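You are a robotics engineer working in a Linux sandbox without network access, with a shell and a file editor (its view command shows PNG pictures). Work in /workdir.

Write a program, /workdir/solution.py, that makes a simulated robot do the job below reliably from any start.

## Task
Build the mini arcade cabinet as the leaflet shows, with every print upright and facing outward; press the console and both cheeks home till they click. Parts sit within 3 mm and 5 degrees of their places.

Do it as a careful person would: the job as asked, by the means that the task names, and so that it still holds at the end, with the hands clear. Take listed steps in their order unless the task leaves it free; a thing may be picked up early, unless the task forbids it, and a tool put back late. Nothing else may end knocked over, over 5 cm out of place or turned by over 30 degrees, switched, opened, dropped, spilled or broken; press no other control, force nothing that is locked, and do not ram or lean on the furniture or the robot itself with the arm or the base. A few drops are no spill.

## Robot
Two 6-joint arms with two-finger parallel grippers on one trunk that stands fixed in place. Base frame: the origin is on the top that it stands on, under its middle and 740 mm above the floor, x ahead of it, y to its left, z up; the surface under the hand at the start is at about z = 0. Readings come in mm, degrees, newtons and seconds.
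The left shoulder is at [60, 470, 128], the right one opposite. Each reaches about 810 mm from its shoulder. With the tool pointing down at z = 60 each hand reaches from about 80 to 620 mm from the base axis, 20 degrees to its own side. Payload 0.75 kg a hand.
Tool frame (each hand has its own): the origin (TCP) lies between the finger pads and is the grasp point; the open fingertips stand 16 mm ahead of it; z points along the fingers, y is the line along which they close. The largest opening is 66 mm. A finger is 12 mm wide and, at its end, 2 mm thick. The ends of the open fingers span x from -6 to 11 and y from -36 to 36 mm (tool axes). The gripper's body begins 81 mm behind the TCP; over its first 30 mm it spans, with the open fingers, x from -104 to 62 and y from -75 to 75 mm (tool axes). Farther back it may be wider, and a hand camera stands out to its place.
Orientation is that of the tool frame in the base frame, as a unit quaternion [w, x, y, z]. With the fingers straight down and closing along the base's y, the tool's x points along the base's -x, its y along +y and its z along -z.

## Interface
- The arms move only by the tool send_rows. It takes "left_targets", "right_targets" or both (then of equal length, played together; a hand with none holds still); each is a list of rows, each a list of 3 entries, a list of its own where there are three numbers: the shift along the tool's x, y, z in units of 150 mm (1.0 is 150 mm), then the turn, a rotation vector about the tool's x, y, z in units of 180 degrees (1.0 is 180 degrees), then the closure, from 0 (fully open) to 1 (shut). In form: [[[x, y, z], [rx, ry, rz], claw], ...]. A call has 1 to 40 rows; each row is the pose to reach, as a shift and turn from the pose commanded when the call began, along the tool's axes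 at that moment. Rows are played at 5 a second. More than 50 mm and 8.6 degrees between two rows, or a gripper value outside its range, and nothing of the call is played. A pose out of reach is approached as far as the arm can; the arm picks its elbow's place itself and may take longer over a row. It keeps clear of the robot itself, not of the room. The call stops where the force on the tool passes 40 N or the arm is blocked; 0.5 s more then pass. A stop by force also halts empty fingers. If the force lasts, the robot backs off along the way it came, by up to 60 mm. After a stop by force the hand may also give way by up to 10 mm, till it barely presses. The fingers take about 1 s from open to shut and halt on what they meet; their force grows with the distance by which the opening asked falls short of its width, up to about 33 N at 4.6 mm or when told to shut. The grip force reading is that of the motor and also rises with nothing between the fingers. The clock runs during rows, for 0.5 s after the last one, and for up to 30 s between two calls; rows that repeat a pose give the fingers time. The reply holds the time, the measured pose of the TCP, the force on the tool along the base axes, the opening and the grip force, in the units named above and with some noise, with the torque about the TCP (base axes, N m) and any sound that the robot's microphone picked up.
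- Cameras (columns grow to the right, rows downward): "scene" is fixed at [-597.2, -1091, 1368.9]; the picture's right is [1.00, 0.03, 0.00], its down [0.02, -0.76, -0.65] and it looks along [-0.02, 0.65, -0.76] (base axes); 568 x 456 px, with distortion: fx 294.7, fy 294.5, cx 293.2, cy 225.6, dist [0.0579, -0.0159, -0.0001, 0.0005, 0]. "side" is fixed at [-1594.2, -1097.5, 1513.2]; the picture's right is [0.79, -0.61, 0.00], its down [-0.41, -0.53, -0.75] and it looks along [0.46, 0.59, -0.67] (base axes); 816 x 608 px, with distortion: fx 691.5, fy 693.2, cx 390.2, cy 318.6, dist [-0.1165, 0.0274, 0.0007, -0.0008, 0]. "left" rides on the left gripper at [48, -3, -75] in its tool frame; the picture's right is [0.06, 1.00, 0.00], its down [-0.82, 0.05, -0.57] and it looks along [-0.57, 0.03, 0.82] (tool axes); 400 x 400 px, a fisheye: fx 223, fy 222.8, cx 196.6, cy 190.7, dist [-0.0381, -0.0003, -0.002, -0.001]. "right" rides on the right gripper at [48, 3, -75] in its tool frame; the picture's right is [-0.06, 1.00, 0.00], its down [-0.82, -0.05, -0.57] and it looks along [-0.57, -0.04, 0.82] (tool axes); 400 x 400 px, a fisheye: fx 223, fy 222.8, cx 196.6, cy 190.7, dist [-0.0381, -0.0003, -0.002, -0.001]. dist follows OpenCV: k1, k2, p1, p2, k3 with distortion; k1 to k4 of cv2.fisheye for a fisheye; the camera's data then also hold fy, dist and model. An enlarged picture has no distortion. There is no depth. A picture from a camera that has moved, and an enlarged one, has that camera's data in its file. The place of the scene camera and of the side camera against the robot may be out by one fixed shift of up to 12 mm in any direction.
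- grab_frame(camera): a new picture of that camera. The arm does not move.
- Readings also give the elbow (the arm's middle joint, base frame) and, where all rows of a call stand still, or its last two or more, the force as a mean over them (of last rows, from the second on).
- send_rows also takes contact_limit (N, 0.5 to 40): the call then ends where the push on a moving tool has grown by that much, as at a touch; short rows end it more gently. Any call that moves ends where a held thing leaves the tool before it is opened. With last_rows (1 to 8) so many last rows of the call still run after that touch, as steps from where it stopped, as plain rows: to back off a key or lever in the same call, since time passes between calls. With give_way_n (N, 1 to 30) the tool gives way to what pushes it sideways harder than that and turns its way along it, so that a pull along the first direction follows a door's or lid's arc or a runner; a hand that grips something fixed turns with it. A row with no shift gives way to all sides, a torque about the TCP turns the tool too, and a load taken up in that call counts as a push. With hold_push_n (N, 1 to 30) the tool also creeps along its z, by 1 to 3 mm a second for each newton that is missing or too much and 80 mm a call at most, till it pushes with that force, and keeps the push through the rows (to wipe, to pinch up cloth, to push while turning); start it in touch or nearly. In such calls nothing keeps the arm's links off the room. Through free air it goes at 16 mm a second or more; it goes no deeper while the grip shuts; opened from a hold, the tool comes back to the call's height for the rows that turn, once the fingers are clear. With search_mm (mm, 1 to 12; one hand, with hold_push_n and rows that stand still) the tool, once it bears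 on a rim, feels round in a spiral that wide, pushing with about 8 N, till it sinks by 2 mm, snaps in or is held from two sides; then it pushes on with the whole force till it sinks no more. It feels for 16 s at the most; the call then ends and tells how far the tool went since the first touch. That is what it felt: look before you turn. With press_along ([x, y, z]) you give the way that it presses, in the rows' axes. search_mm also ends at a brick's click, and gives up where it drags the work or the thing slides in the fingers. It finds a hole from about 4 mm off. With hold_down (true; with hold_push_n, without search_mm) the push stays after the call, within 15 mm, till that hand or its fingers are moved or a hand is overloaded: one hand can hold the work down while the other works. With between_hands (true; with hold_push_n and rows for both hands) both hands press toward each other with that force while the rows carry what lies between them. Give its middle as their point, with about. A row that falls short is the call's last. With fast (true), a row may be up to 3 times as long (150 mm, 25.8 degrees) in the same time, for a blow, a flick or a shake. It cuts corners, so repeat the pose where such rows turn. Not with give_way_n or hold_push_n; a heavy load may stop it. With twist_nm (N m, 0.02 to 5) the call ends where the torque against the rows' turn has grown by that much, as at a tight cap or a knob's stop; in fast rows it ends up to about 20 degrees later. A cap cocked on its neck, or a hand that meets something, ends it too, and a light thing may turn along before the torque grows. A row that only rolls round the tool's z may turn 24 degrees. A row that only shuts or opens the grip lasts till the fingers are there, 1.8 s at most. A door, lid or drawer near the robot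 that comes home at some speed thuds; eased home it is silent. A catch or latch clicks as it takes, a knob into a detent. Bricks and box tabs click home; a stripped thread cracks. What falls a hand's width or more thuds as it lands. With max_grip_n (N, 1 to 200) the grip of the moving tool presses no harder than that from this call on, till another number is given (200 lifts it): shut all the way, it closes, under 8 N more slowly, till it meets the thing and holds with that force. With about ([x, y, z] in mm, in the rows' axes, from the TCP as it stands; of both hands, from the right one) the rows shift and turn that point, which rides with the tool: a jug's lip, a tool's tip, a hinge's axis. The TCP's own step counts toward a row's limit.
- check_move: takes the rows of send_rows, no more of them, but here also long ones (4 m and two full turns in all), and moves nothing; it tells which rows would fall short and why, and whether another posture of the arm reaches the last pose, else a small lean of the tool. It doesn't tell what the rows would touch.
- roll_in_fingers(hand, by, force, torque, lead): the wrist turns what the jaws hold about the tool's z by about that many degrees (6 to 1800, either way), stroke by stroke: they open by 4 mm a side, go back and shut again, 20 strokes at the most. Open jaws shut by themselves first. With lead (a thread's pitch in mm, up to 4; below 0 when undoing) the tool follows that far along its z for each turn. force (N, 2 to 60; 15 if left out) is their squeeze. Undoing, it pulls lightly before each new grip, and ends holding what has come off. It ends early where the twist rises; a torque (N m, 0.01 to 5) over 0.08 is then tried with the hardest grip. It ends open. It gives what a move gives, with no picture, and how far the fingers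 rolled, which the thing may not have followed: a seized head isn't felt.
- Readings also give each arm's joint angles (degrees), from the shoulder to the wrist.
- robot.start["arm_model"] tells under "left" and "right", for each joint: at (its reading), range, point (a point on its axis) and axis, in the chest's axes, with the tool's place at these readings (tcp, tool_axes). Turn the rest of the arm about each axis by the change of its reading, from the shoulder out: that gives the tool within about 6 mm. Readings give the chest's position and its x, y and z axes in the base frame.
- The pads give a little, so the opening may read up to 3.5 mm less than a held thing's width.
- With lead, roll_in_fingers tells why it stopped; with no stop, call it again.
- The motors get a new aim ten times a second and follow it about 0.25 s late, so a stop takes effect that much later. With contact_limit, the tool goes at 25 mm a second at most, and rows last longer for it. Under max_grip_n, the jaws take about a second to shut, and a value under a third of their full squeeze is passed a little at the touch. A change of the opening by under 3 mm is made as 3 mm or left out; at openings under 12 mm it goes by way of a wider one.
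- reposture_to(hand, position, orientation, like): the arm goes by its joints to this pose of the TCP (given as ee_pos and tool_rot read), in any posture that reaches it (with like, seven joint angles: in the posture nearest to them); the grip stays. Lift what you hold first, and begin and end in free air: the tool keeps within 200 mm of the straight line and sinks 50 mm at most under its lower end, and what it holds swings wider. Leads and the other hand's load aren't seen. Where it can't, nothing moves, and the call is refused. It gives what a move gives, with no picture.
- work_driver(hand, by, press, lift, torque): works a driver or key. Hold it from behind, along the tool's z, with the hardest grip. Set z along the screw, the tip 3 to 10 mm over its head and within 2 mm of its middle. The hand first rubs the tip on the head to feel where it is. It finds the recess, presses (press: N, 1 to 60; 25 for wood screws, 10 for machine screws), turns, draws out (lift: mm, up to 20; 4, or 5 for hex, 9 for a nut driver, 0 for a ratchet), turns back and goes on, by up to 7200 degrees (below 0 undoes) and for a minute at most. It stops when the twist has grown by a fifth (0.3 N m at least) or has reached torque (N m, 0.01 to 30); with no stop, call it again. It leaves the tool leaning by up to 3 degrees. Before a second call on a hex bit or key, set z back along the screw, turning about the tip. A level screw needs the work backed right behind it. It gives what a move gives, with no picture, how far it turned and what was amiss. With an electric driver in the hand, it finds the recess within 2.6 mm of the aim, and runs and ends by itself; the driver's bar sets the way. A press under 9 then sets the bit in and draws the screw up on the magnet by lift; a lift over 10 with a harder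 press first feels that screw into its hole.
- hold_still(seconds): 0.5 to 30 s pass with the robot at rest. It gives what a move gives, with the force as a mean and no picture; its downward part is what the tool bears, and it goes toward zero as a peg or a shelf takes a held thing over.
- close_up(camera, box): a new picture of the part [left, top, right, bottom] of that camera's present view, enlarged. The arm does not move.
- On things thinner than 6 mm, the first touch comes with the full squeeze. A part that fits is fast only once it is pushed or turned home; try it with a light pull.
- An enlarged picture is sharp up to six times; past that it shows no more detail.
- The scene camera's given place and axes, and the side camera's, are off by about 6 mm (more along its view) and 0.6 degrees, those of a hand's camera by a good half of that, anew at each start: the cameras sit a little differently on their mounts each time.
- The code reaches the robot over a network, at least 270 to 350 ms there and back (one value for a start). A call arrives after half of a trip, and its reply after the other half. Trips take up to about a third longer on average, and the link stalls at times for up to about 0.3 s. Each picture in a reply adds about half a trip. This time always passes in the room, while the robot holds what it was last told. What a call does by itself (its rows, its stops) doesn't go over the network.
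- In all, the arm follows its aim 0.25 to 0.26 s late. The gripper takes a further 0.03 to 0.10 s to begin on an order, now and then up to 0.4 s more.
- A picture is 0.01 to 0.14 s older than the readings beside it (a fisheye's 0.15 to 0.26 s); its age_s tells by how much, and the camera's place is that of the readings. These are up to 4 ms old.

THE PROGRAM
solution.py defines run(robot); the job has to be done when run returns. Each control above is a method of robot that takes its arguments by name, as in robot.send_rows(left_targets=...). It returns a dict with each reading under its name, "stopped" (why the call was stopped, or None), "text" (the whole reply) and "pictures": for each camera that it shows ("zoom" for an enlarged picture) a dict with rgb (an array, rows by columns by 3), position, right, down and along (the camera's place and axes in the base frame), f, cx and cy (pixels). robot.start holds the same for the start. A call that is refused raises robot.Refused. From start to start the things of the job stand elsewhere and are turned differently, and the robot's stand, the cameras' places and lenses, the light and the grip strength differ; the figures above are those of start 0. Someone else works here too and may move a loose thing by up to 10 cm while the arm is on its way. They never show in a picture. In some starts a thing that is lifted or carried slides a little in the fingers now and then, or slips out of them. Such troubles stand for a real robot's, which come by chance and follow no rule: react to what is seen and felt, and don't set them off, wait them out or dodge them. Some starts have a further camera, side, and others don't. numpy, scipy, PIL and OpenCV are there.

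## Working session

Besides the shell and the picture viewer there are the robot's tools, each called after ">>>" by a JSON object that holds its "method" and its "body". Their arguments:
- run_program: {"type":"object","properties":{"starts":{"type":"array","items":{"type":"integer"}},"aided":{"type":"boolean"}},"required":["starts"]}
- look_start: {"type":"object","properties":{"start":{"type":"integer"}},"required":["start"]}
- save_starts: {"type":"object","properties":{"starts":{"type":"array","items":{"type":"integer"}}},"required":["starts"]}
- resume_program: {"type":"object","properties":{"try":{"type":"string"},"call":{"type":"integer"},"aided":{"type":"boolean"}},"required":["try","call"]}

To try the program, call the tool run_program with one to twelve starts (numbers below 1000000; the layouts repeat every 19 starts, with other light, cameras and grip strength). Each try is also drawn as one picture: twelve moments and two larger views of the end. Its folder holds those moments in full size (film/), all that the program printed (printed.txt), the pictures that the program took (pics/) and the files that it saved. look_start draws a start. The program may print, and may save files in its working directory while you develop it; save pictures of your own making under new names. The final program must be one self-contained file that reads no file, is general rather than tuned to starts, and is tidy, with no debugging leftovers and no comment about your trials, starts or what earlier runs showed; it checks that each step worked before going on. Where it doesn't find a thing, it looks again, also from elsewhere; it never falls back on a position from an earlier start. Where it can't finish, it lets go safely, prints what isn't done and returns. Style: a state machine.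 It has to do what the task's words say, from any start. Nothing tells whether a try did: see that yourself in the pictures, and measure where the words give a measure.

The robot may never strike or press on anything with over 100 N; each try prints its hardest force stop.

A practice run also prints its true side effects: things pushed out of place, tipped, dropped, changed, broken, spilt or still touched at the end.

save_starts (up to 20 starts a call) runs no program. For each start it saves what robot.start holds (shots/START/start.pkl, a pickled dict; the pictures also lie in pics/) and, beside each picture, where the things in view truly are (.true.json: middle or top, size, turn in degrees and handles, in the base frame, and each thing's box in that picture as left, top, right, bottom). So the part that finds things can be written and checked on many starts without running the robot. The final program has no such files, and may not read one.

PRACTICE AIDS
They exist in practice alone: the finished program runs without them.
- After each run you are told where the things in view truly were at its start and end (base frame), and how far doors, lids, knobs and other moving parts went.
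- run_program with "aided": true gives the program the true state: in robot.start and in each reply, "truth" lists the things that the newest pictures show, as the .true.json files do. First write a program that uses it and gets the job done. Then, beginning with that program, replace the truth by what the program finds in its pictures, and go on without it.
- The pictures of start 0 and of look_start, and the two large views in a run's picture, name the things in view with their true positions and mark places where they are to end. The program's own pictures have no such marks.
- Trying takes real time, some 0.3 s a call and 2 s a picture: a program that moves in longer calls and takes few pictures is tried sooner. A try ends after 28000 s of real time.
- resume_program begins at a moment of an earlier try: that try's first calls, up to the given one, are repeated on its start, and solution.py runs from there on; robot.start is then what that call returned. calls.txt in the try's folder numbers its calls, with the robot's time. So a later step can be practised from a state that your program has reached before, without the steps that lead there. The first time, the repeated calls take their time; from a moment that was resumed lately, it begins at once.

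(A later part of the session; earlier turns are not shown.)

```bash
cd /workdir; ls; ls dev src runs | head -100; wc -l src/*
```

```text
build.sh
dev
mont.py
pics
runs
shots
solution.py
src
start0
v
dev:
ba.py
base0.py
calls.py
e1.py
e2.py
e3.py
e4.py
e5.py
e6.py
job0.py
mock.py
post.py
rec.py
setp.py
show.py
slips.py
src_v1
src_v2
sub.py
vis.py

runs:
002_start0
003_start5
004_start5
005_start15
005_start17
005_start5
006_start5
007_start15
007_start5
008_start5
009_start15
009_start16
009_start5
010_start15
010_start5
011_start0
011_start10
011_start11
011_start12
011_start14
011_start18
011_start2
011_start3
011_start4
011_start7
011_start8
011_start9
012_start1
012_start2
012_start3
012_start7
013_start0
013_start10
013_start11
013_start12
013_start13
013_start14
013_start17
013_start18
013_start4
013_start6
013_start8
013_start9

src:
a_geometry.py
b_shapes.py
c_vision.py
d_estimate.py
e_arms.py
f_bench.py
g_job.py
   99 src/a_geometry.py
  221 src/b_shapes.py
  313 src/c_vision.py
  216 src/d_estimate.py
  201 src/e_arms.py
  314 src/f_bench.py
  438 src/g_job.py
 1802 total
```

```bash
cd /workdir; cat src/g_job.py
```

```text
# --------------------------------------------------------------------------
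# The steps of the leaflet.
# --------------------------------------------------------------------------

X, Y, Z = range(3)
Pinch = namedtuple("Pinch", "point axis width leans", defaults=[(0,)])
Grip = namedtuple("Grip", "tool width cost")


@dataclass
class Step:
    name: str
    shape: Shape
    seat: tuple              # the part's place in the plinth's frame
    entry: float             # how far it slides down from where it first engages
    pinches: list            # where the fingertips can take it, the best first
    shows: list              # the directions from which it is best seen
    clicks: bool = False
    on_cheeks: bool = False  # whether the cheeks guide it instead of the plinth
    stored: tuple = None     # its place in the rack

    def grips(self):
        """The tool poses, in the part's frame, in which a hand can hold it."""
        for rank, pinch in enumerate(self.pinches):
            for yaw in (0, 180):
                for lean in pinch.leans:
                    facing = turn([0, 0, yaw + 90 * (pinch.axis == X)]) @ turn([0, 180 + lean, 0])
                    yield Grip(pose(facing, pinch.point) @ inverse(FINGERTIPS), pinch.width, 6 * rank + 0.3 * abs(lean))


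def leaflet_steps():
    leans = (0, 5, -5, 9, -9, 13, -13, 17, -17)
    above = [(x, y, 1.2) for x in (-0.3, 0.3) for y in (-1, 1)]
    corners = [(x, y, 0.9) for x in (-1, 1) for y in (-0.9, 0.9)]
    cheeks = [Step(name, cheek_shape(side), (45 * side, 0, 9.7), 10.3, [Pinch((-2 * side, 9, 105), X, 10)], corners,
                   clicks=True, stored=(42 * side, 45, 5)) for name, side in (("yellow cheek", -1), ("black cheek", 1))]
    return [
        Step("plinth", plinth_shape(), (0, 0, 0), 0, [Pinch((0, 24, 21), Y, 21.6)], above),
        Step("battery", battery_shape(), (0, 24, 19.7), 7.3, [Pinch((0, 0, 14), Y, 16), Pinch((0, 0, 15), X, 52, leans)],
             corners),
        Step("console", console_shape(), (0, -20, 19.7), 10.3, [Pinch((0, 0, 22), Y, 44, leans)], corners, clicks=True),
        *cheeks,
        Step("service panel", service_shape(), (0, 40, 19.7), 140, [Pinch((0, 0, 98), Y, 4, leans)],
             [(0.6, 1, 0.7), (-0.6, 1, 0.7)], on_cheeks=True, stored=(0, -28, 5)),
        Step("screen panel", screen_shape(), (0, 9, 70.7), 89, [Pinch((0, 0, 60), Y, 4, leans)],
             [(0.6, -1, 0.9), (-0.6, -1, 0.9)], on_cheeks=True, stored=(0, -72, 5)),
        Step("roof", roof_shape(), (0, 20, 150.7), 9, [Pinch((0, 0, 4), Y, 58.6, leans)],
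             [(x, y, 0.5) for x in (-0.6, 0.6) for y in (-1, 1)], on_cheeks=True)]


class Berth:
    """Where a part is to be put: its pose in each thing that guides it there, or under None in the base frame."""

    def __init__(self, places, entry=0.0, aside=0.0):
        self.places, self.entry, self.aside = places, entry, aside
        self.hosts = [host for host in places if host]

    def at(self, height=0.0):
        poses = [host.place() @ place if host else place for host, place in self.places.items()]
        return between(poses[0], poses[-1], 0.5) @ shift(z=height)

    def over(self, height):
        """A pose above the mouth, the farther to the free side the higher it is."""
        return self.at(self.entry + height) @ shift(x=self.aside * np.interp(height, [0, 12, 20], [0, 1.5, 13]))


# --------------------------------------------------------------------------
# The state machine. Each state is a method that returns the next state.
# --------------------------------------------------------------------------


class Job:
    HOVER = 24.0
    MOST_SETBACKS = 8
    SLIP = np.diag(np.square([1.2, 0.2, 1.2, 1.0, 1.5, 0.4]))

    def __init__(self, robot):
        self.bench = Bench(robot)
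        self.eyes = Eyes(self.bench)
        self.steps = leaflet_steps()
        self.leaflet = self.bench.add("leaflet", leaflet_shape())
        self.rack, self.tray = self.bench.add("rack", rack_shape()), self.bench.add("tray", tray_shape())
        self.parts = [self.bench.add(step.name, step.shape) for step in self.steps]
        self.plinth = self.parts[0]
        self.done = self.setbacks = self.misses = 0
        self.arm = self.grip = self.berth = self.origin = None

    @property
    def step(self):
        return self.steps[self.done]

    @property
    def part(self):
        return self.parts[self.done]

    @property
    def watcher(self):
        return self.bench.other(self.arm)

    def run(self):
        state = self.survey
        while state:
            LOG("STATE", state.__name__, self.done, self.bench.reply["time"])
            try:
                state = state()
            except (Trouble, self.bench.robot.Refused) as trouble:
                print(f"In the state '{state.__name__}': {trouble}")
                LOG("TROUBLE", trouble)
                self.setbacks += 1
                state = self.recover if self.setbacks < self.MOST_SETBACKS + 3 else self.finish

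    # Choices.

    def ease(self, arm, step, grip, start, seats):
        """How well within its reach an arm takes a part with this grip from a start to each of these seats."""
        places = [start, shift(z=45) @ start, seats, shift(z=step.entry + self.HOVER) @ seats]
        ease = 15.0
        for joints in (arm.joints_for(place @ grip.tool) for place in places):
            room = np.minimum(joints - JOINT_RANGES[:, 0], JOINT_RANGES[:, 1] - joints).min(-1)
            ease = np.minimum(ease, np.minimum(room, np.interp(joints[..., 1], [-30, -11, -7], [1, 5, 15])))
        return ease

    def choose_site(self):
        """A free place for the plinth at which every part can be brought in by one of the arms."""
        sites = np.array([flat_pose(x, y, 0, yaw) for x in range(165, 226, 15) for y in range(-60, 61, 5)
                          for yaw in (-104, -95, -85, -76)])
        ease = [np.max([self.ease(arm, step, grip, part.place(), sites @ shift(*step.seat)) - grip.cost / 3
                        for arm in self.bench.arms for grip in step.grips()], axis=0)
                for part, step in zip(self.parts, self.steps)]
        others = [thing for thing in self.bench.things if thing is not self.plinth]
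        theirs = np.vstack([carry(thing.place(), thing.shape.corners) for thing in others])
        own = np.array([carry(site, self.plinth.shape.corners) for site in sites])
        gap = np.min([thing.shape.distance(thing.place(), own).min(1) for thing in others]
                     + [[self.plinth.shape.distance(site, theirs).min() for site in sites]], axis=0)
        merit = (np.interp(ease, [-50, 1, 7, 14], [-500, 0, 12, 16]).sum(0) + np.interp(gap, [-50, 7, 20], [-500, 7, 11])
                 - 0.1 * abs(sites[:, 0, 3] - 195) + 0.1 * np.array([yaw_of(site) for site in sites]))
        LOG("site", sites[merit.argmax()][:2, 3], yaw_of(sites[merit.argmax()]), np.array(ease)[:, merit.argmax()], gap[merit.argmax()])
        return sites[merit.argmax()]

    def choose_berth(self):
        step = self.step
        if self.part is self.plinth:
            return Berth({None: self.choose_site()})
        guides = [k for k, other in enumerate(self.steps) if other.seat[X]] if step.on_cheeks else [0]
        places = {self.parts[k]: shift(*np.subtract(step.seat, self.steps[k].seat)) for k in guides}
        return Berth(places, step.entry, np.sign(step.seat[X]))

    def choose_grip(self):
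        """The arm and the grip with the most room and reach."""
        start, seat, options = self.part.place(), self.berth.at(), []
        for arm in self.bench.arms:
            for grip in self.step.grips():
                ease = self.ease(arm, self.step, grip, start, seat)
                postures = arm.joints_for(np.array([start, shift(z=45) @ start, seat]) @ grip.tool)
                rooms = self.bench.clearance(arm, postures, [self.part, self.plinth, self.tray, self.rack],
                                             min(grip.width + 14, WIDEST), beside=[])
                if ease > 0:
                    merit = np.interp(rooms, [-50, 4, 12], [-200, 8, 12]).sum() + ease - grip.cost
                    options.append((merit - 0.02 * abs(postures[:, 5]).max(), arm, grip, ease, rooms))
        if not options:
            raise Trouble(f"neither hand can take the {self.step.name} to its place")
        LOG("  option", *[(o[1].name, o[2].width, o[2].cost, round(o[3]), o[4].round().tolist()).__repr__() for o in [max(options, key=lambda option: option[0])]])
        return max(options, key=lambda option: option[0])[1:3]

    # What the states share.

    def offset(self, height=0.0):
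        """Where the part is against a height over its berth, as a twist."""
        return pose_twist(inverse(self.berth.at(height)) @ self.part.place())

    def engaged(self):
        """Whether the part is in the mouth of its berth."""
        offset = self.offset(self.berth.entry)
        return np.hypot(*offset[:2]) < 5 and offset[2] < -3 and np.linalg.norm(offset[3:]) < 10

    def holding(self):
        return self.arm is not None and self.arm.load is not None and self.arm.width > 1.2

    def allow_slip(self):
        """Checks that the part is still held, and allows that it has slid or swung between the fingertips."""
        if not self.holding():
            raise Trouble(f"the {self.step.name} has left the fingers")
        lever = adjoint(inverse(self.part.local) @ FINGERTIPS)
        self.part.loosen(lever @ self.SLIP @ lever.T)

    def watch(self, arm, height, radius):
        """Looks at the part and its hosts together. Returns the part's share and the best of the hosts'."""
        things = [*self.berth.hosts, self.part]
        *shares, own = self.eyes.look(arm, things, self.berth.at(height)[:3, 3], radius, () if arm.load else things)
        LOG("  off", self.offset(self.berth.entry), pose_twist(self.grip.tool @ self.part.local) if self.arm.load else self.offset())
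        return own, max(shares)

    def rise(self, arm, height):
        """Raises a hand straight up, as far as the arm reaches."""
        for share in (1, 0.8, 0.6, 0.4, 0.2):
            tool = shift(z=share * height) @ arm.tool.place()
            if within_range(arm.joints_for(tool)):
                return arm.slide(tool, 6 if arm.load else 9)

    def feel_in(self, goal):
        """Sways the part while it rests lightly on a rim. Returns whether it then sank."""
        sunk = 0.0
        for x, y in ((1.3, 0), (-1.3, 0), (0, 2), (0, -2), (2.6, 0), (-2.6, 0), (0, 0)):
            for _ in range(3):
                sunk += self.arm.steer(self.part.local, goal @ shift(x, y), 0.1)
                if sunk > 2.5:
                    return True
        return False

    def pinch_frame(self):
        """The frame between the fingertips at the chosen grip, with z along the way out of it."""
        tips = self.part.place() @ self.grip.tool @ FINGERTIPS
        across = unit(np.cross(tips[:3, Y], UP))
        return pose(np.c_[across, tips[:3, Y], np.cross(across, tips[:3, Y])], tips[:3, 3])

    def pinch_depth(self):
        """How far the part stands out above the fingertips."""
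        return carry(inverse(self.pinch_frame()) @ self.part.place(), self.part.shape.corners)[:, Z].max()

    # The states.

    def survey(self):
        """Finds everything, and learns from several views of the plinth where the hands truly are."""
        bench, eyes = self.bench, self.eyes
        for arm in bench.arms:
            arm.fix_command()
        for part, step in zip(self.parts, self.steps):
            if step.stored:
                part.put(self.rack, shift(*step.stored), doubt(0.7, 0.3, 1.5, 1))
        eyes.locate(self.plinth, (200, 0))
        eyes.locate(self.rack, (200, 200))
        bench.unknown_height = 50.0
        self.calibrate(bench.left, [(0, 0.3, 1), (-0.7, 0.7, 1)])
        eyes.locate_board(bench.left, self.leaflet)
        self.calibrate(bench.left, [(1, 0.5, 1)])
        self.calibrate(bench.right, [(0, -0.3, 1), (1, -0.5, 1), (-0.7, -0.7, 1)])
        for part, step in zip(self.parts[1:], self.steps[1:]):
            if not step.stored:
                eyes.locate(part, (200, -200))
        eyes.locate(self.tray, (200, -200))
        bench.unknown_height = 0.0
        return self.find

    def calibrate(self, arm, directions):
        eyes, plinth = self.eyes, self.plinth
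        for toward in directions:
            self.bench.face(arm, plinth.middle(), toward, 200, [plinth])
            if toward[X] == 0:
                eyes.look(arm, arm.fingers, carry(arm.tool.place(), (0, 0, 2)), 50)
                eyes.look(arm, [plinth], loose=[plinth])
            if max(eyes.look_at(arm, plinth)) < SURE and not eyes.recognise(arm, plinth, plinth.middle(), 80):
                raise Trouble("the plinth is no longer where it was seen")

    def find(self):
        """Measures the next part where it stands now and decides how to take it."""
        self.arm = None
        self.rack.loosen(doubt(2, 0, 0, 1))
        self.part.loosen(doubt(0.3, 0, 1, 0.5))
        self.eyes.examine(self.part, self.step.shows)
        self.berth = self.choose_berth()
        self.arm, self.grip = self.choose_grip()
        return self.grasp

    def grasp(self):
        arm, part, grip, name = self.arm, self.part, self.grip, self.step.name
        point, depth = inverse(part.place() @ grip.tool) @ self.pinch_frame(), self.pinch_depth()
        self.bench.park(self.watcher)
        self.bench.travel(arm, arm.joints_for(self.pinch_frame() @ shift(z=depth + 40) @ inverse(point)))
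        if max(self.eyes.look_at(arm, part)) < SEEN:
            raise Trouble(f"the {name} is no longer where it was seen")
        arm.opening = min(grip.width + 14, WIDEST)
        arm.slide(self.pinch_frame() @ shift(z=depth + 12) @ inverse(point))
        share, target = max(self.eyes.look_at(arm, part)), self.pinch_frame()
        if share < 0.35 or np.hypot(*arm.offset(point, target)[:2]) > 12:
            raise Trouble(f"the {name} is no longer under the hand")
        arm.settle(point, target @ shift(z=depth + 10), across=2, height=5, angle=1.2)
        if not arm.lower(point, target, 0.8, 5) and arm.offset(point, target)[Z] > 3:
            raise Trouble(f"the fingers met something on their way round the {name}")
        arm.set_jaws(0)
        askew = pose_twist(inverse(FINGERTIPS) @ part.place_in(arm.tool) @ grip.tool @ FINGERTIPS)
        LOG("gripped", name, arm.width, self.bench.reply[arm.name + "_grip_force"], askew)
        if abs(arm.width - grip.width) > 3:
            arm.set_jaws(max(arm.width, grip.width) + 10)
            raise Trouble(f"the fingers did not close squarely on the {name}")
        self.origin, arm.load = part.place(), part
        part.put(arm.tool, FINGERTIPS @ twist_pose(askew * [1, 0, 1, 1, 1, 0]) @ inverse(grip.tool @ FINGERTIPS), 0)
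        self.misses = self.bench.clicks = 0
        self.allow_slip()
        return self.seat if self.engaged() else self.lift

    def lift(self):
        """Lifts the part, and checks that the tray or the rack that it stood on stays behind."""
        self.rise(self.arm, 35)
        self.allow_slip()
        for board in (self.tray, self.rack):
            if board.shape.distance(board.place(), self.origin[:3, 3]) < 3:
                board.loosen(doubt(1.5, 0, 0, 1))
                share = self.eyes.look(self.arm, [board], self.origin[:3, 3], 130)[0]
                LOG("lifted", board.name, share * 100, self.arm.push)
                if share < 0.35:
                    self.pull_free(board)
        return self.carry_over

    def pull_free(self, board):
        """Sets the part down again, and lifts it while the other hand holds the board under it down."""
        arm, helper = self.arm, self.watcher
        arm.lower(self.part.local, self.origin, 1, 5)
        helper.set_jaws(0)
        tool = self.bench.pin_place(helper, board, self.origin[:3, 3])
        spot = shift(*carry(tool, FINGERTIPS[:3, 3]))
        self.bench.travel(helper, helper.joints_for(shift(z=35) @ tool))
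        helper.lower(inverse(tool) @ spot, spot, -15, 4)
        helper.send([shift(z=-8) @ helper.command])
        LOG("pinned", helper.push)
        for _ in range(7):
            arm.send([shift(z=7) @ arm.command])
            LOG("   pull", self.part.place()[:3, 3], arm.push, helper.tool.place()[:3, 3], helper.push)
        self.rise(helper, 50)
        helper.set_jaws(WIDEST)
        self.bench.park(helper)

    def carry_over(self):
        """Brings the part over its berth."""
        arm, berth = self.arm, self.berth
        self.allow_slip()
        postures = [arm.joints_for(berth.over(self.HOVER + more) @ inverse(self.part.local)) for more in (16, 8, 0, -6)]
        self.bench.travel(arm, next((posture for posture in postures if within_range(posture, 3)), postures[-1]))
        return self.align if berth.hosts else self.seat

    def align(self):
        """Looks at the part and its berth with both cameras, and lines them up."""
        bench, arm, berth, shape = self.bench, self.arm, self.berth, self.step.shape
        self.eyes.look(arm, berth.hosts, berth.at(berth.entry)[:3, 3], 90, berth.hosts)
        foot = carry(berth.over(3), shape.corners[shape.corners[:, Z] < 0.1])
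        scene = [(frame.shape, frame.place()) for frame in [*bench.things, arm.tool, *arm.fingers]]
        toward = np.array(self.step.shows) @ berth.at()[:3, :3].T + bench.rng.normal(size=3) * 0.4 * bool(self.misses)
        beside = [arm.joints, arm.joints_for(berth.at() @ inverse(self.part.local))]
        bench.travel(self.watcher, bench.viewpoint(self.watcher, foot, toward, 185, beside, scene))
        self.allow_slip()
        own, host = self.watch(self.watcher, berth.entry + 15 + 0.5 * shape.half[Z], 85 + 0.5 * shape.half[Z])
        if min(own, host) < SEEN:
            raise Trouble(f"the {(self.part if own < host else berth.hosts[0]).name} is not seen where it should be")
        arm.settle(self.part.local, berth.over(20), across=4, height=5, angle=1.5)
        arm.settle(self.part.local, berth.over(12), across=2, height=3, angle=0.7)
        self.allow_slip()
        self.watch(self.watcher, berth.entry + 10, 70)
        self.watch(arm, berth.entry + 5, 70)
        return self.enter

    def enter(self):
        """Eases the part into the mouth of its berth and checks by eye that it is in."""
        arm, mouth = self.arm, self.berth.over(0)
        if not arm.lower(self.part.local, mouth, -5, 1.3) and self.feel_in(mouth):
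            arm.lower(self.part.local, mouth, -5, 1.3)
        self.allow_slip()
        self.plinth.loosen(doubt(0.7, 0, 0, 0.4))
        self.watch(self.watcher, self.berth.entry + 10, 70)
        if not self.engaged():
            raise Trouble(f"the {self.step.name} stands on the rim of its seat")
        return self.seat

    def seat(self):
        """Slides the part down till it bears, and presses it home if it is one that clicks."""
        arm, step, goal = self.arm, self.step, self.berth.at()
        for _ in range(3):
            if arm.lower(self.part.local, goal, 4, 5):
                arm.lower(self.part.local, goal, -10, 1.5)
            if self.offset()[Z] < 3 or not self.berth.hosts or not self.feel_in(goal):
                break
        self.allow_slip()
        if step.clicks and self.plinth in self.berth.hosts:
            arm.press(FINGERTIPS, lambda: self.bench.clicks)
        return self.release

    def release(self):
        arm, part = self.arm, self.part
        part.put(None, part.place(), NUDGE)
        arm.load = None
        arm.send([shift(z=3) @ arm.command])
        arm.set_jaws(self.grip.width + 10)
        self.rise(arm, self.pinch_depth() + 30)
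        arm.set_jaws(WIDEST)
        return self.check

    def check(self):
        """Measures the part that was let go against its seat."""
        part, step = self.part, self.step
        self.plinth.put(None, level(self.plinth.place()), doubt(2, 0.3, 0.1, 1.5))
        if part is self.plinth:
            if max(self.eyes.look_at(self.arm, part)) < SURE or max(apart(part.place(), self.berth.at())) > 8:
                raise Trouble("the plinth does not stand where it was set down")
        else:
            part.put(self.plinth, part.place_in(self.plinth), doubt(2, 3, 1.5, 1.5))
            shares = [self.watch(arm, max(step.entry - 20, 25), 90)[0] for arm in (self.watcher, self.arm)]
            distance, angle = apart(part.place(), self.berth.at())
            LOG("placed", step.name, self.offset(), pose_twist(inverse(shift(*step.seat)) @ part.local), np.array(shares) * 100)
            part.put(None, part.place(), NUDGE)
            if max(shares) < SEEN or distance > 2.5 or angle > 3:
                raise Trouble(f"the {step.name} is not seen in its seat")
            if step.clicks and not self.bench.clicks:
                raise Trouble(f"the {step.name} has not clicked")
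            part.put(self.plinth, shift(*step.seat), doubt(0.3, 0.2, 0.25, 0.25))
        self.done, self.setbacks, self.arm = self.done + 1, 0, None
        return self.find if self.done < len(self.steps) else self.finish

    def recover(self):
        """Gets the working hand clear after a setback and picks the state from which to try again."""
        arm = self.arm
        if self.bench.unknown_height:
            return self.survey
        if self.holding():
            if self.engaged():
                return self.seat
            self.misses += 1
            self.rise(arm, np.clip(self.HOVER - self.offset(self.berth.entry)[Z], 5, 35))
            if self.misses % 2 == 0 and self.berth.hosts:
                self.eyes.examine(self.plinth, self.steps[0].shows)
                self.bench.park(self.watcher)
            return self.carry_over
        if arm:
            if arm.load:
                self.part.put(None, level(self.part.place(), 3), SHOVE)
                arm.load = None
            self.rise(arm, 50)
            arm.set_jaws(WIDEST)
        return self.find

    def finish(self):
        """Takes the hands clear and tells what is not done."""
        for arm in self.bench.arms:
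            with suppress(Trouble, self.bench.robot.Refused):
                self.bench.park(arm)
        left = [step.name for step in self.steps[self.done:]]
        print("Not done: " + ", ".join(left) if left else "The cabinet is built.")


def run(robot):
    Job(robot).run()
```

```bash
cd /workdir; cat src/a_geometry.py src/b_shapes.py
```

```text
import re
from collections import namedtuple
from contextlib import suppress
from dataclasses import dataclass

import cv2
import numpy as np
from scipy.linalg import block_diag
from scipy.spatial import ConvexHull
from scipy.spatial.distance import cdist
from scipy.spatial.transform import Rotation

# --------------------------------------------------------------------------
# Geometry. Lengths are in mm, angles in degrees, poses are 4 x 4 matrices.
# --------------------------------------------------------------------------

RAD = np.pi / 180
UP = np.array([0.0, 0.0, 1.0])


def unit(v):
    v = np.asarray(v, float)
    return v / (np.linalg.norm(v, axis=-1, keepdims=True) + 1e-12)


def turn(vector):
    """The rotation matrix of a rotation vector."""
    return cv2.Rodrigues(np.asarray(vector, float) * RAD)[0]


def turn_vector(matrix):
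    return Rotation.from_matrix(matrix).as_rotvec(degrees=True)


def pose(rotation=None, place=(0, 0, 0)):
    out = np.eye(4)
    if rotation is not None:
        out[:3, :3] = rotation
    out[:3, 3] = place
    return out


def shift(x=0.0, y=0.0, z=0.0):
    return pose(None, (x, y, z))


def flat_pose(x, y, z, yaw):
    return pose(turn([0, 0, yaw]), (x, y, z))


def inverse(frame):
    return pose(frame[:3, :3].T, -frame[:3, :3].T @ frame[:3, 3])


def carry(frame, points):
    return np.asarray(points, float) @ frame[:3, :3].T + frame[:3, 3]


def twist_pose(twist):
    """The pose of a twist: a shift followed by a rotation vector."""
    return pose(turn(twist[3:6]), twist[:3])


def pose_twist(frame):
    return np.r_[frame[:3, 3], turn_vector(frame[:3, :3])]


def adjoint(frame):
    """Turns a small twist of a frame into the same motion as a twist of its parent."""
    rotation, place = frame[:3, :3], frame[:3, 3]
    out = np.zeros((6, 6))
    out[:3, :3] = out[3:, 3:] = rotation
    out[:3, 3:] = np.cross(place, rotation.T).T * RAD
    return out


def yaw_of(frame):
    return np.arctan2(frame[1, 0], frame[0, 0]) / RAD


def tilt_of(frame):
    return np.arccos(np.clip(frame[2, 2], -1, 1)) / RAD


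def wrap(angle):
    return (angle + 180) % 360 - 180


def apart(a, b):
    """The distance and the angle between two poses."""
    twist = pose_twist(inverse(a) @ b)
    return np.linalg.norm(twist[:3]), np.linalg.norm(twist[3:])


def between(a, b, share):
    spin = turn_vector(b[:3, :3] @ a[:3, :3].T)
    return pose(turn(spin * share) @ a[:3, :3], a[:3, 3] + share * (b[:3, 3] - a[:3, 3]))


# --------------------------------------------------------------------------
# Shapes of the parts: unions of coloured convex solids. A part's frame lies
# under its middle; x points to the cabinet's right, y to its back, z up.
# --------------------------------------------------------------------------

BLACK, GREY, WHITE = (68, 68, 70), (135, 133, 137), (330, 330, 320)
YELLOW, BLUE, RED = (270, 215, 35), (70, 145, 230), (215, 45, 45)
TABLE, STEEL = (172, 176, 182), (55, 55, 55)
LETTERING = (np.nan,) * 3
INK = 0.04


class Shape:
    """Knows its outline points and where rays meet it."""

    def __init__(self, solids, spacing=2.0):
        self.solids = []
        points, ways = [], []
        for corners, colour, *plain in solids:
            corners = np.asarray(corners, float)
            hull = ConvexHull(corners)
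            self.solids.append((self._faces(hull), np.array(colour, float)))
            for a, b in [] if plain else self._creases(hull):
                count = max(1, int(np.linalg.norm(b - a) / spacing))
                points += [a + (b - a) * (k + 0.5) / count for k in range(count)]
                ways += [unit(b - a)] * count
        corners = np.vstack([solid[0] for solid in solids])
        self.corners, self.hull = corners[ConvexHull(corners).vertices], self._faces(ConvexHull(corners))
        self.low, self.high = corners.min(0), corners.max(0)
        self.middle, self.half = (self.low + self.high) / 2, (self.high - self.low) / 2
        ticks = [np.linspace(a, b, int((b - a) / 25) + 2) for a, b in zip(self.low, self.high)]
        self.lattice = np.stack(np.meshgrid(*ticks), -1).reshape(-1, 3)
        self.bounds = np.c_[np.r_[np.eye(3), -np.eye(3)], np.r_[-self.high, self.low]]
        self.points, self.ways = self._outline(np.reshape(points, (-1, 3)), np.reshape(ways, (-1, 3)))

    @staticmethod
    def _faces(hull):
        return hull.equations[np.unique(hull.equations.round(5) + 0.0, axis=0, return_index=True)[1]]

    @staticmethod
    def _creases(hull):
        for face, neighbours in enumerate(hull.neighbors):
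            for k, other in enumerate(neighbours):
                if face < other and hull.equations[face, :3] @ hull.equations[other, :3] < 0.98:
                    a, b = hull.points[np.delete(hull.simplices[face], k)]
                    if np.linalg.norm(b - a) > 1:
                        yield a, b

    def _outline(self, points, ways):
        """Drops doubles, buried points and those on a seam within one plain face."""
        _, first = np.unique(((points + 0.013) * 4).round(), axis=0, return_index=True)
        points, ways = points[np.sort(first)], ways[np.sort(first)]
        u = unit(np.cross(ways, [0.53, 0.31, 0.79]))
        v = np.cross(ways, u)
        angles = np.arange(16) * np.pi / 8
        ring = points[:, None] + 0.015 * (u[:, None] * np.cos(angles)[:, None] + v[:, None] * np.sin(angles)[:, None])
        paint = np.zeros(ring.shape[:2])
        for planes, colour in self.solids:
            paint[(ring @ planes[:, :3].T + planes[:, 3] < 0).all(2)] = colour.sum()
        filled = (paint > 0).sum(1)
        seam = (filled == 8) & (paint.sum(1) == 8 * paint.max(1, initial=0))
        keep = (filled < 16) & ~seam
        return points[keep], ways[keep]

    @staticmethod
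    def _enter(planes, origin, rays):
        slope = planes[:, :3] @ rays.T
        slope[slope == 0] = 1e-12
        reach = -(planes[:, :3] @ origin + planes[:, 3])[:, None] / slope
        entries = np.where(slope < 0, reach, -np.inf)
        near, far = entries.max(0), np.where(slope > 0, reach, np.inf).min(0)
        return (near < far) & (far > 0), near, entries

    def distance(self, frame, points):
        """About how far each point lies outside the shape's hull; negative inside."""
        points = carry(inverse(frame), points)
        outside = np.linalg.norm(np.maximum(abs(points - self.middle) - self.half, 0), axis=-1)
        beyond = (points @ self.hull[:, :3].T + self.hull[:, 3]).max(-1)
        return np.where(outside > 0, np.maximum(outside, beyond), beyond)

    def cast(self, frame, rays, depth, colours, up):
        """Enters into depth and colours where this shape is the nearest thing on a camera's rays."""
        origin, rays, up = inverse(frame)[:3, 3], rays @ frame[:3, :3], up @ frame[:3, :3]
        chosen = np.flatnonzero(self._enter(self.bounds, origin, rays)[0])
        rays = rays[chosen]
        for planes, colour in self.solids if len(chosen) else []:
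            hit, near, entries = self._enter(planes, origin, rays)
            hit &= (near < depth[chosen]) & (near > 0)
            depth[chosen[hit]] = near[hit]
            facing = (planes[:, :3] @ up)[entries[:, hit].argmax(0)]
            colours[chosen[hit]] = colour * np.interp(facing, [-1, 0, 1], [0.35, 0.5, 1])[:, None]


def box(x0, x1, y0, y1, z0, z1):
    return [(x, y, z) for x in (x0, x1) for y in (y0, y1) for z in (z0, z1)]


def circle(radius, count, a=0.0, b=0.0):
    angles = np.arange(count) * 2 * np.pi / count
    return list(zip(a + radius * np.sin(angles), b + radius * np.cos(angles)))


def well(x, y, half_x, half_y, wall, z0, z1, colour, lead=0.0):
    """Four walls round an opening whose mouth is widened by a lead-in."""
    section = [(0, z0), (0, z1 - 2 * lead), (lead, z1), (wall, z1), (wall, z0)]
    signs = [(-1, -1), (1, -1), (1, 1), (-1, 1), (-1, -1)]
    return [([(x + a * (half_x + out), y + b * (half_y + out), z) for a, b in signs[k:k + 2] for out, z in section],
             colour) for k in range(4)]


def plinth_shape(bx=65.55, by=61.6, zb=9.62, dx=38.5, dy0=-55.8, dy1=55.8, zd=19.7, wy=24.0, wa=26.54, wb=8.54, ww=2.27,
                 wz=26.95, wl=0.9, sx=45.0, sa=3.42, sb=36.43, sw=2.93, sz=20.05, sl=1.18, px=24.0, py=-20, pr=3.8, pt=2.85, pz=26.4):
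    solids = [(box(-bx, bx, -by, by, 0, zb), BLACK), (box(-dx, dx, dy0, dy1, zb, zd), BLACK)]
    solids += well(0, wy, wa, wb, ww, zd, wz, BLACK, wl)
    for side in (-1, 1):
        solids += well(side * sx, 0, sa, sb, sw, zb, sz, BLACK, sl)
        solids.append(([(x, y, z) for r, z in ((pr, zd), (pr, pz), (pt, 30)) for x, y in circle(r, 12, side * px, py)],
                       BLACK))
    solids.append((box(-18, 18, 3.5, 10, zd, zd + INK), (150, 130, 55), "plain"))
    return Shape(solids)


def battery_shape(x=26.0, y=8.05, z=34.0):
    return Shape([(box(-x, x, -y, y, 0, z), BLUE)], 1.2)


def console_shape(w=41.0, d=22.0, zf=41, zb=52, hx=-21.0, hy=0, hr=8.9, b0=10.0, db=10.5, r0=-6.0, r1=6.0, br=3.4,
                  l0=21.3, l1=30.6):
    def top(y):
        return zf + (zb - zf) * (y + d) / (2 * d)

    side = [(-d, 0), (d, 0), (d, zb), (-d, zf)]
    solids = [([(x, y, z) for x in xs for y, z in side], colour) for xs, colour in (((-w, 0), YELLOW), ((0, w), BLACK))]
    solids.append(([(x, y, top(y) + h) for x, y in circle(hr, 6, hx, hy) for h in (-1, INK)], BLACK))
    solids.append((box(-32, -8, -d - INK, 1 - d, l0, l1), (300, 300, 300)))
    for a in (b0, b0 + db, b0 + 2 * db):
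        for b in (r0, r1):
            dome = [(x, y, top(y) + h) for r, h in ((br, 0), (2, 2)) for x, y in circle(r, 8, a, b)]
            solids.append((dome, RED, "plain"))
    ball = [(x, y, 58.4 + h) for r, h in ((2, -13), (4.8, -2), (4.8, 2), (2, 4.6)) for x, y in circle(r, 8, -21, -3)]
    solids.append((ball, RED, "plain"))
    return Shape(solids, 1.5)


def cheek_shape(side, t=3.0, y0=-50.0, y1=46.0, yt=-6, z1=136.0, y2=2, z2=126, y3=-8, z3=68, z4=56, z0=10.3,
                tab=36.0, hy=20.2, hz=71.7, hr=24.8, g0=9, g1=40.0, gz=61.0, gw=2.35, go=5.35, rh=4.0):
    """The left (-1) cheek is yellow, the right (1) one black. The frame lies under the middle of the tab."""
    colour, badge = (BLACK, YELLOW) if side > 0 else (YELLOW, BLACK)

    def slab(outline, x0=-t, x1=t):
        return [(side * x, y, z) for x in (x0, x1) for y, z in outline]

    solids = [(slab(outline), colour) for outline in (
        [(-tab, 0), (tab, 0), (tab, z0), (-tab, z0)],
        [(y0, z0), (y1, z0), (y1, z3), (y3, z3), (y0, z4)],
        [(y3, z3), (y1, z3), (y1, z2), (y2, z2)],
        [(y2, z2), (y1, z2), (y1, 150), (yt, 150), (yt, z1)])]
    for groove, foot in ((g0, gz), (g1, z0)):
        for way in (-1, 1):
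            rail = [(gw, foot), (go, foot), (go, 146), (gw, 146)]
            mouth = [(gw, 146), (go, 146), (5.4, 150), (3.9, 150)]
            solids += [(slab([(groove + way * y, z) for y, z in piece], -t - rh, -t), colour) for piece in (rail, mouth)]
    solids.append((slab(circle(hr, 6, hy, hz), t - 1, t + INK), badge))
    return Shape(solids)


def service_shape(w=41.5, t=2.0, h=138.0, lx=22.4, l0=37.2, l1=58.4, vx=24.35, v0=79.8, dv=5.94, vw=1.15):
    solids = [(box(-w, w, -t, t, 0, h), WHITE), (box(-lx, lx, 1, t + INK, l0, l1), (330, 270, 35))]
    solids += [(box(-vx, vx, 1, t + INK, v0 + dv * k - vw, v0 + dv * k + vw), BLACK) for k in range(7)]
    return Shape(solids)


def screen_shape(w=41.5, t=2.0, h=88.0, lx=35.0, l0=6.1, l1=63.9):
    return Shape([(box(-w, w, -t, t, 0, h), (150, 150, 153)), (box(-lx, lx, -t - INK, -1, l0, l1), (45, 45, 45))], 1.5)


def roof_shape(x=51.1, y=29.25, h=22.85, sx=51.3, sy=29.3, sz=9.0, lx=48.2, l0=1.6, l1=20.4):
    solids = [(box(-x, x, -y, y, sz, h), BLACK), (box(-lx, lx, -sy - INK, 1 - sy, l0, l1), WHITE),
              (box(-44, 44, -sy - 2 * INK, 1 - sy, 3, 19), LETTERING, "plain")]
    return Shape(solids + well(0, 0, sx - 2, sy - 2, 2, 0, sz, BLACK), 1.5)


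def board(x=85.0, y=110.0, rim=2.5):
    return [(box(-x, x, -y, y, 0, 5), GREY)] + well(0, 0, x - rim, y - rim, rim, 5, 9, GREY)


def tray_shape(x=85.0, y=110.1, rim=2.4, hy=4.1, a=27.0, b=9.1, w=2.1, z=11.2):
    return Shape(board(x, y, rim) + well(0, hy, a, b, w, 5, z, GREY), 4)


def rack_shape(x=85.0, y=110.1, rim=2.5, cx=42.0, cy=45.0, a=3.6, b=37.2, w=2.35, z=15, pa=42.1, pb=2.9):
    solids = board(x, y, rim)
    for side in (-1, 1):
        solids += well(side * cx, cy, a, b, w, 5, z, GREY) + well(0, -50 + side * 22, pa, pb, w, 5, 19, GREY)
    return Shape(solids, 4)


def leaflet_shape():
    section = ((-96, 1), (-94, 0), (40, 264), (38, 265))
    return Shape([([(x, y, z) for x in (-210, 210) for y, z in section], (380, 380, 370))], 8)


def finger_shape(side, ta=-1.47, tb=8.58, th=1.4, lean=7.17, xk=-20.11, xg=18.66, tg=18.72, gap=0.0):
    """A finger of the shut gripper, in the tool's frame."""
    def rim(x, z, thick):
        inner = gap + lean * (16 - z) / 70
        return [(x, side * inner, z), (x, side * (inner + thick), z)]

    tip = rim(ta, 16, th) + rim(tb, 16, th)
    waist = rim(xk, -34.7, 19) + rim(xg, -34.7, tg)
    root = rim(-29, -50.5, 20) + rim(-26, -60, 19) + rim(25, -42, 20) + rim(28, -50, 20) + rim(23, -59, 19)
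    return Shape([(tip + waist, STEEL), (waist + root, STEEL, "plain"),
                  (box(-24, 18, side * 7, side * 26, -81, -58), STEEL, "plain")], 1.0)


def hand_shape():
    """The gripper's body with its cameras, roughly: it only hides things."""
    return Shape([(box(-22, 22, -72, 72, -110, -81), STEEL), (box(-35, 35, -35, 35, -230, -100), STEEL),
                  (box(-104, -35, -24, 24, -150, -88), STEEL), (box(36, 62, -13, 13, -105, -88), STEEL)], 50)
```

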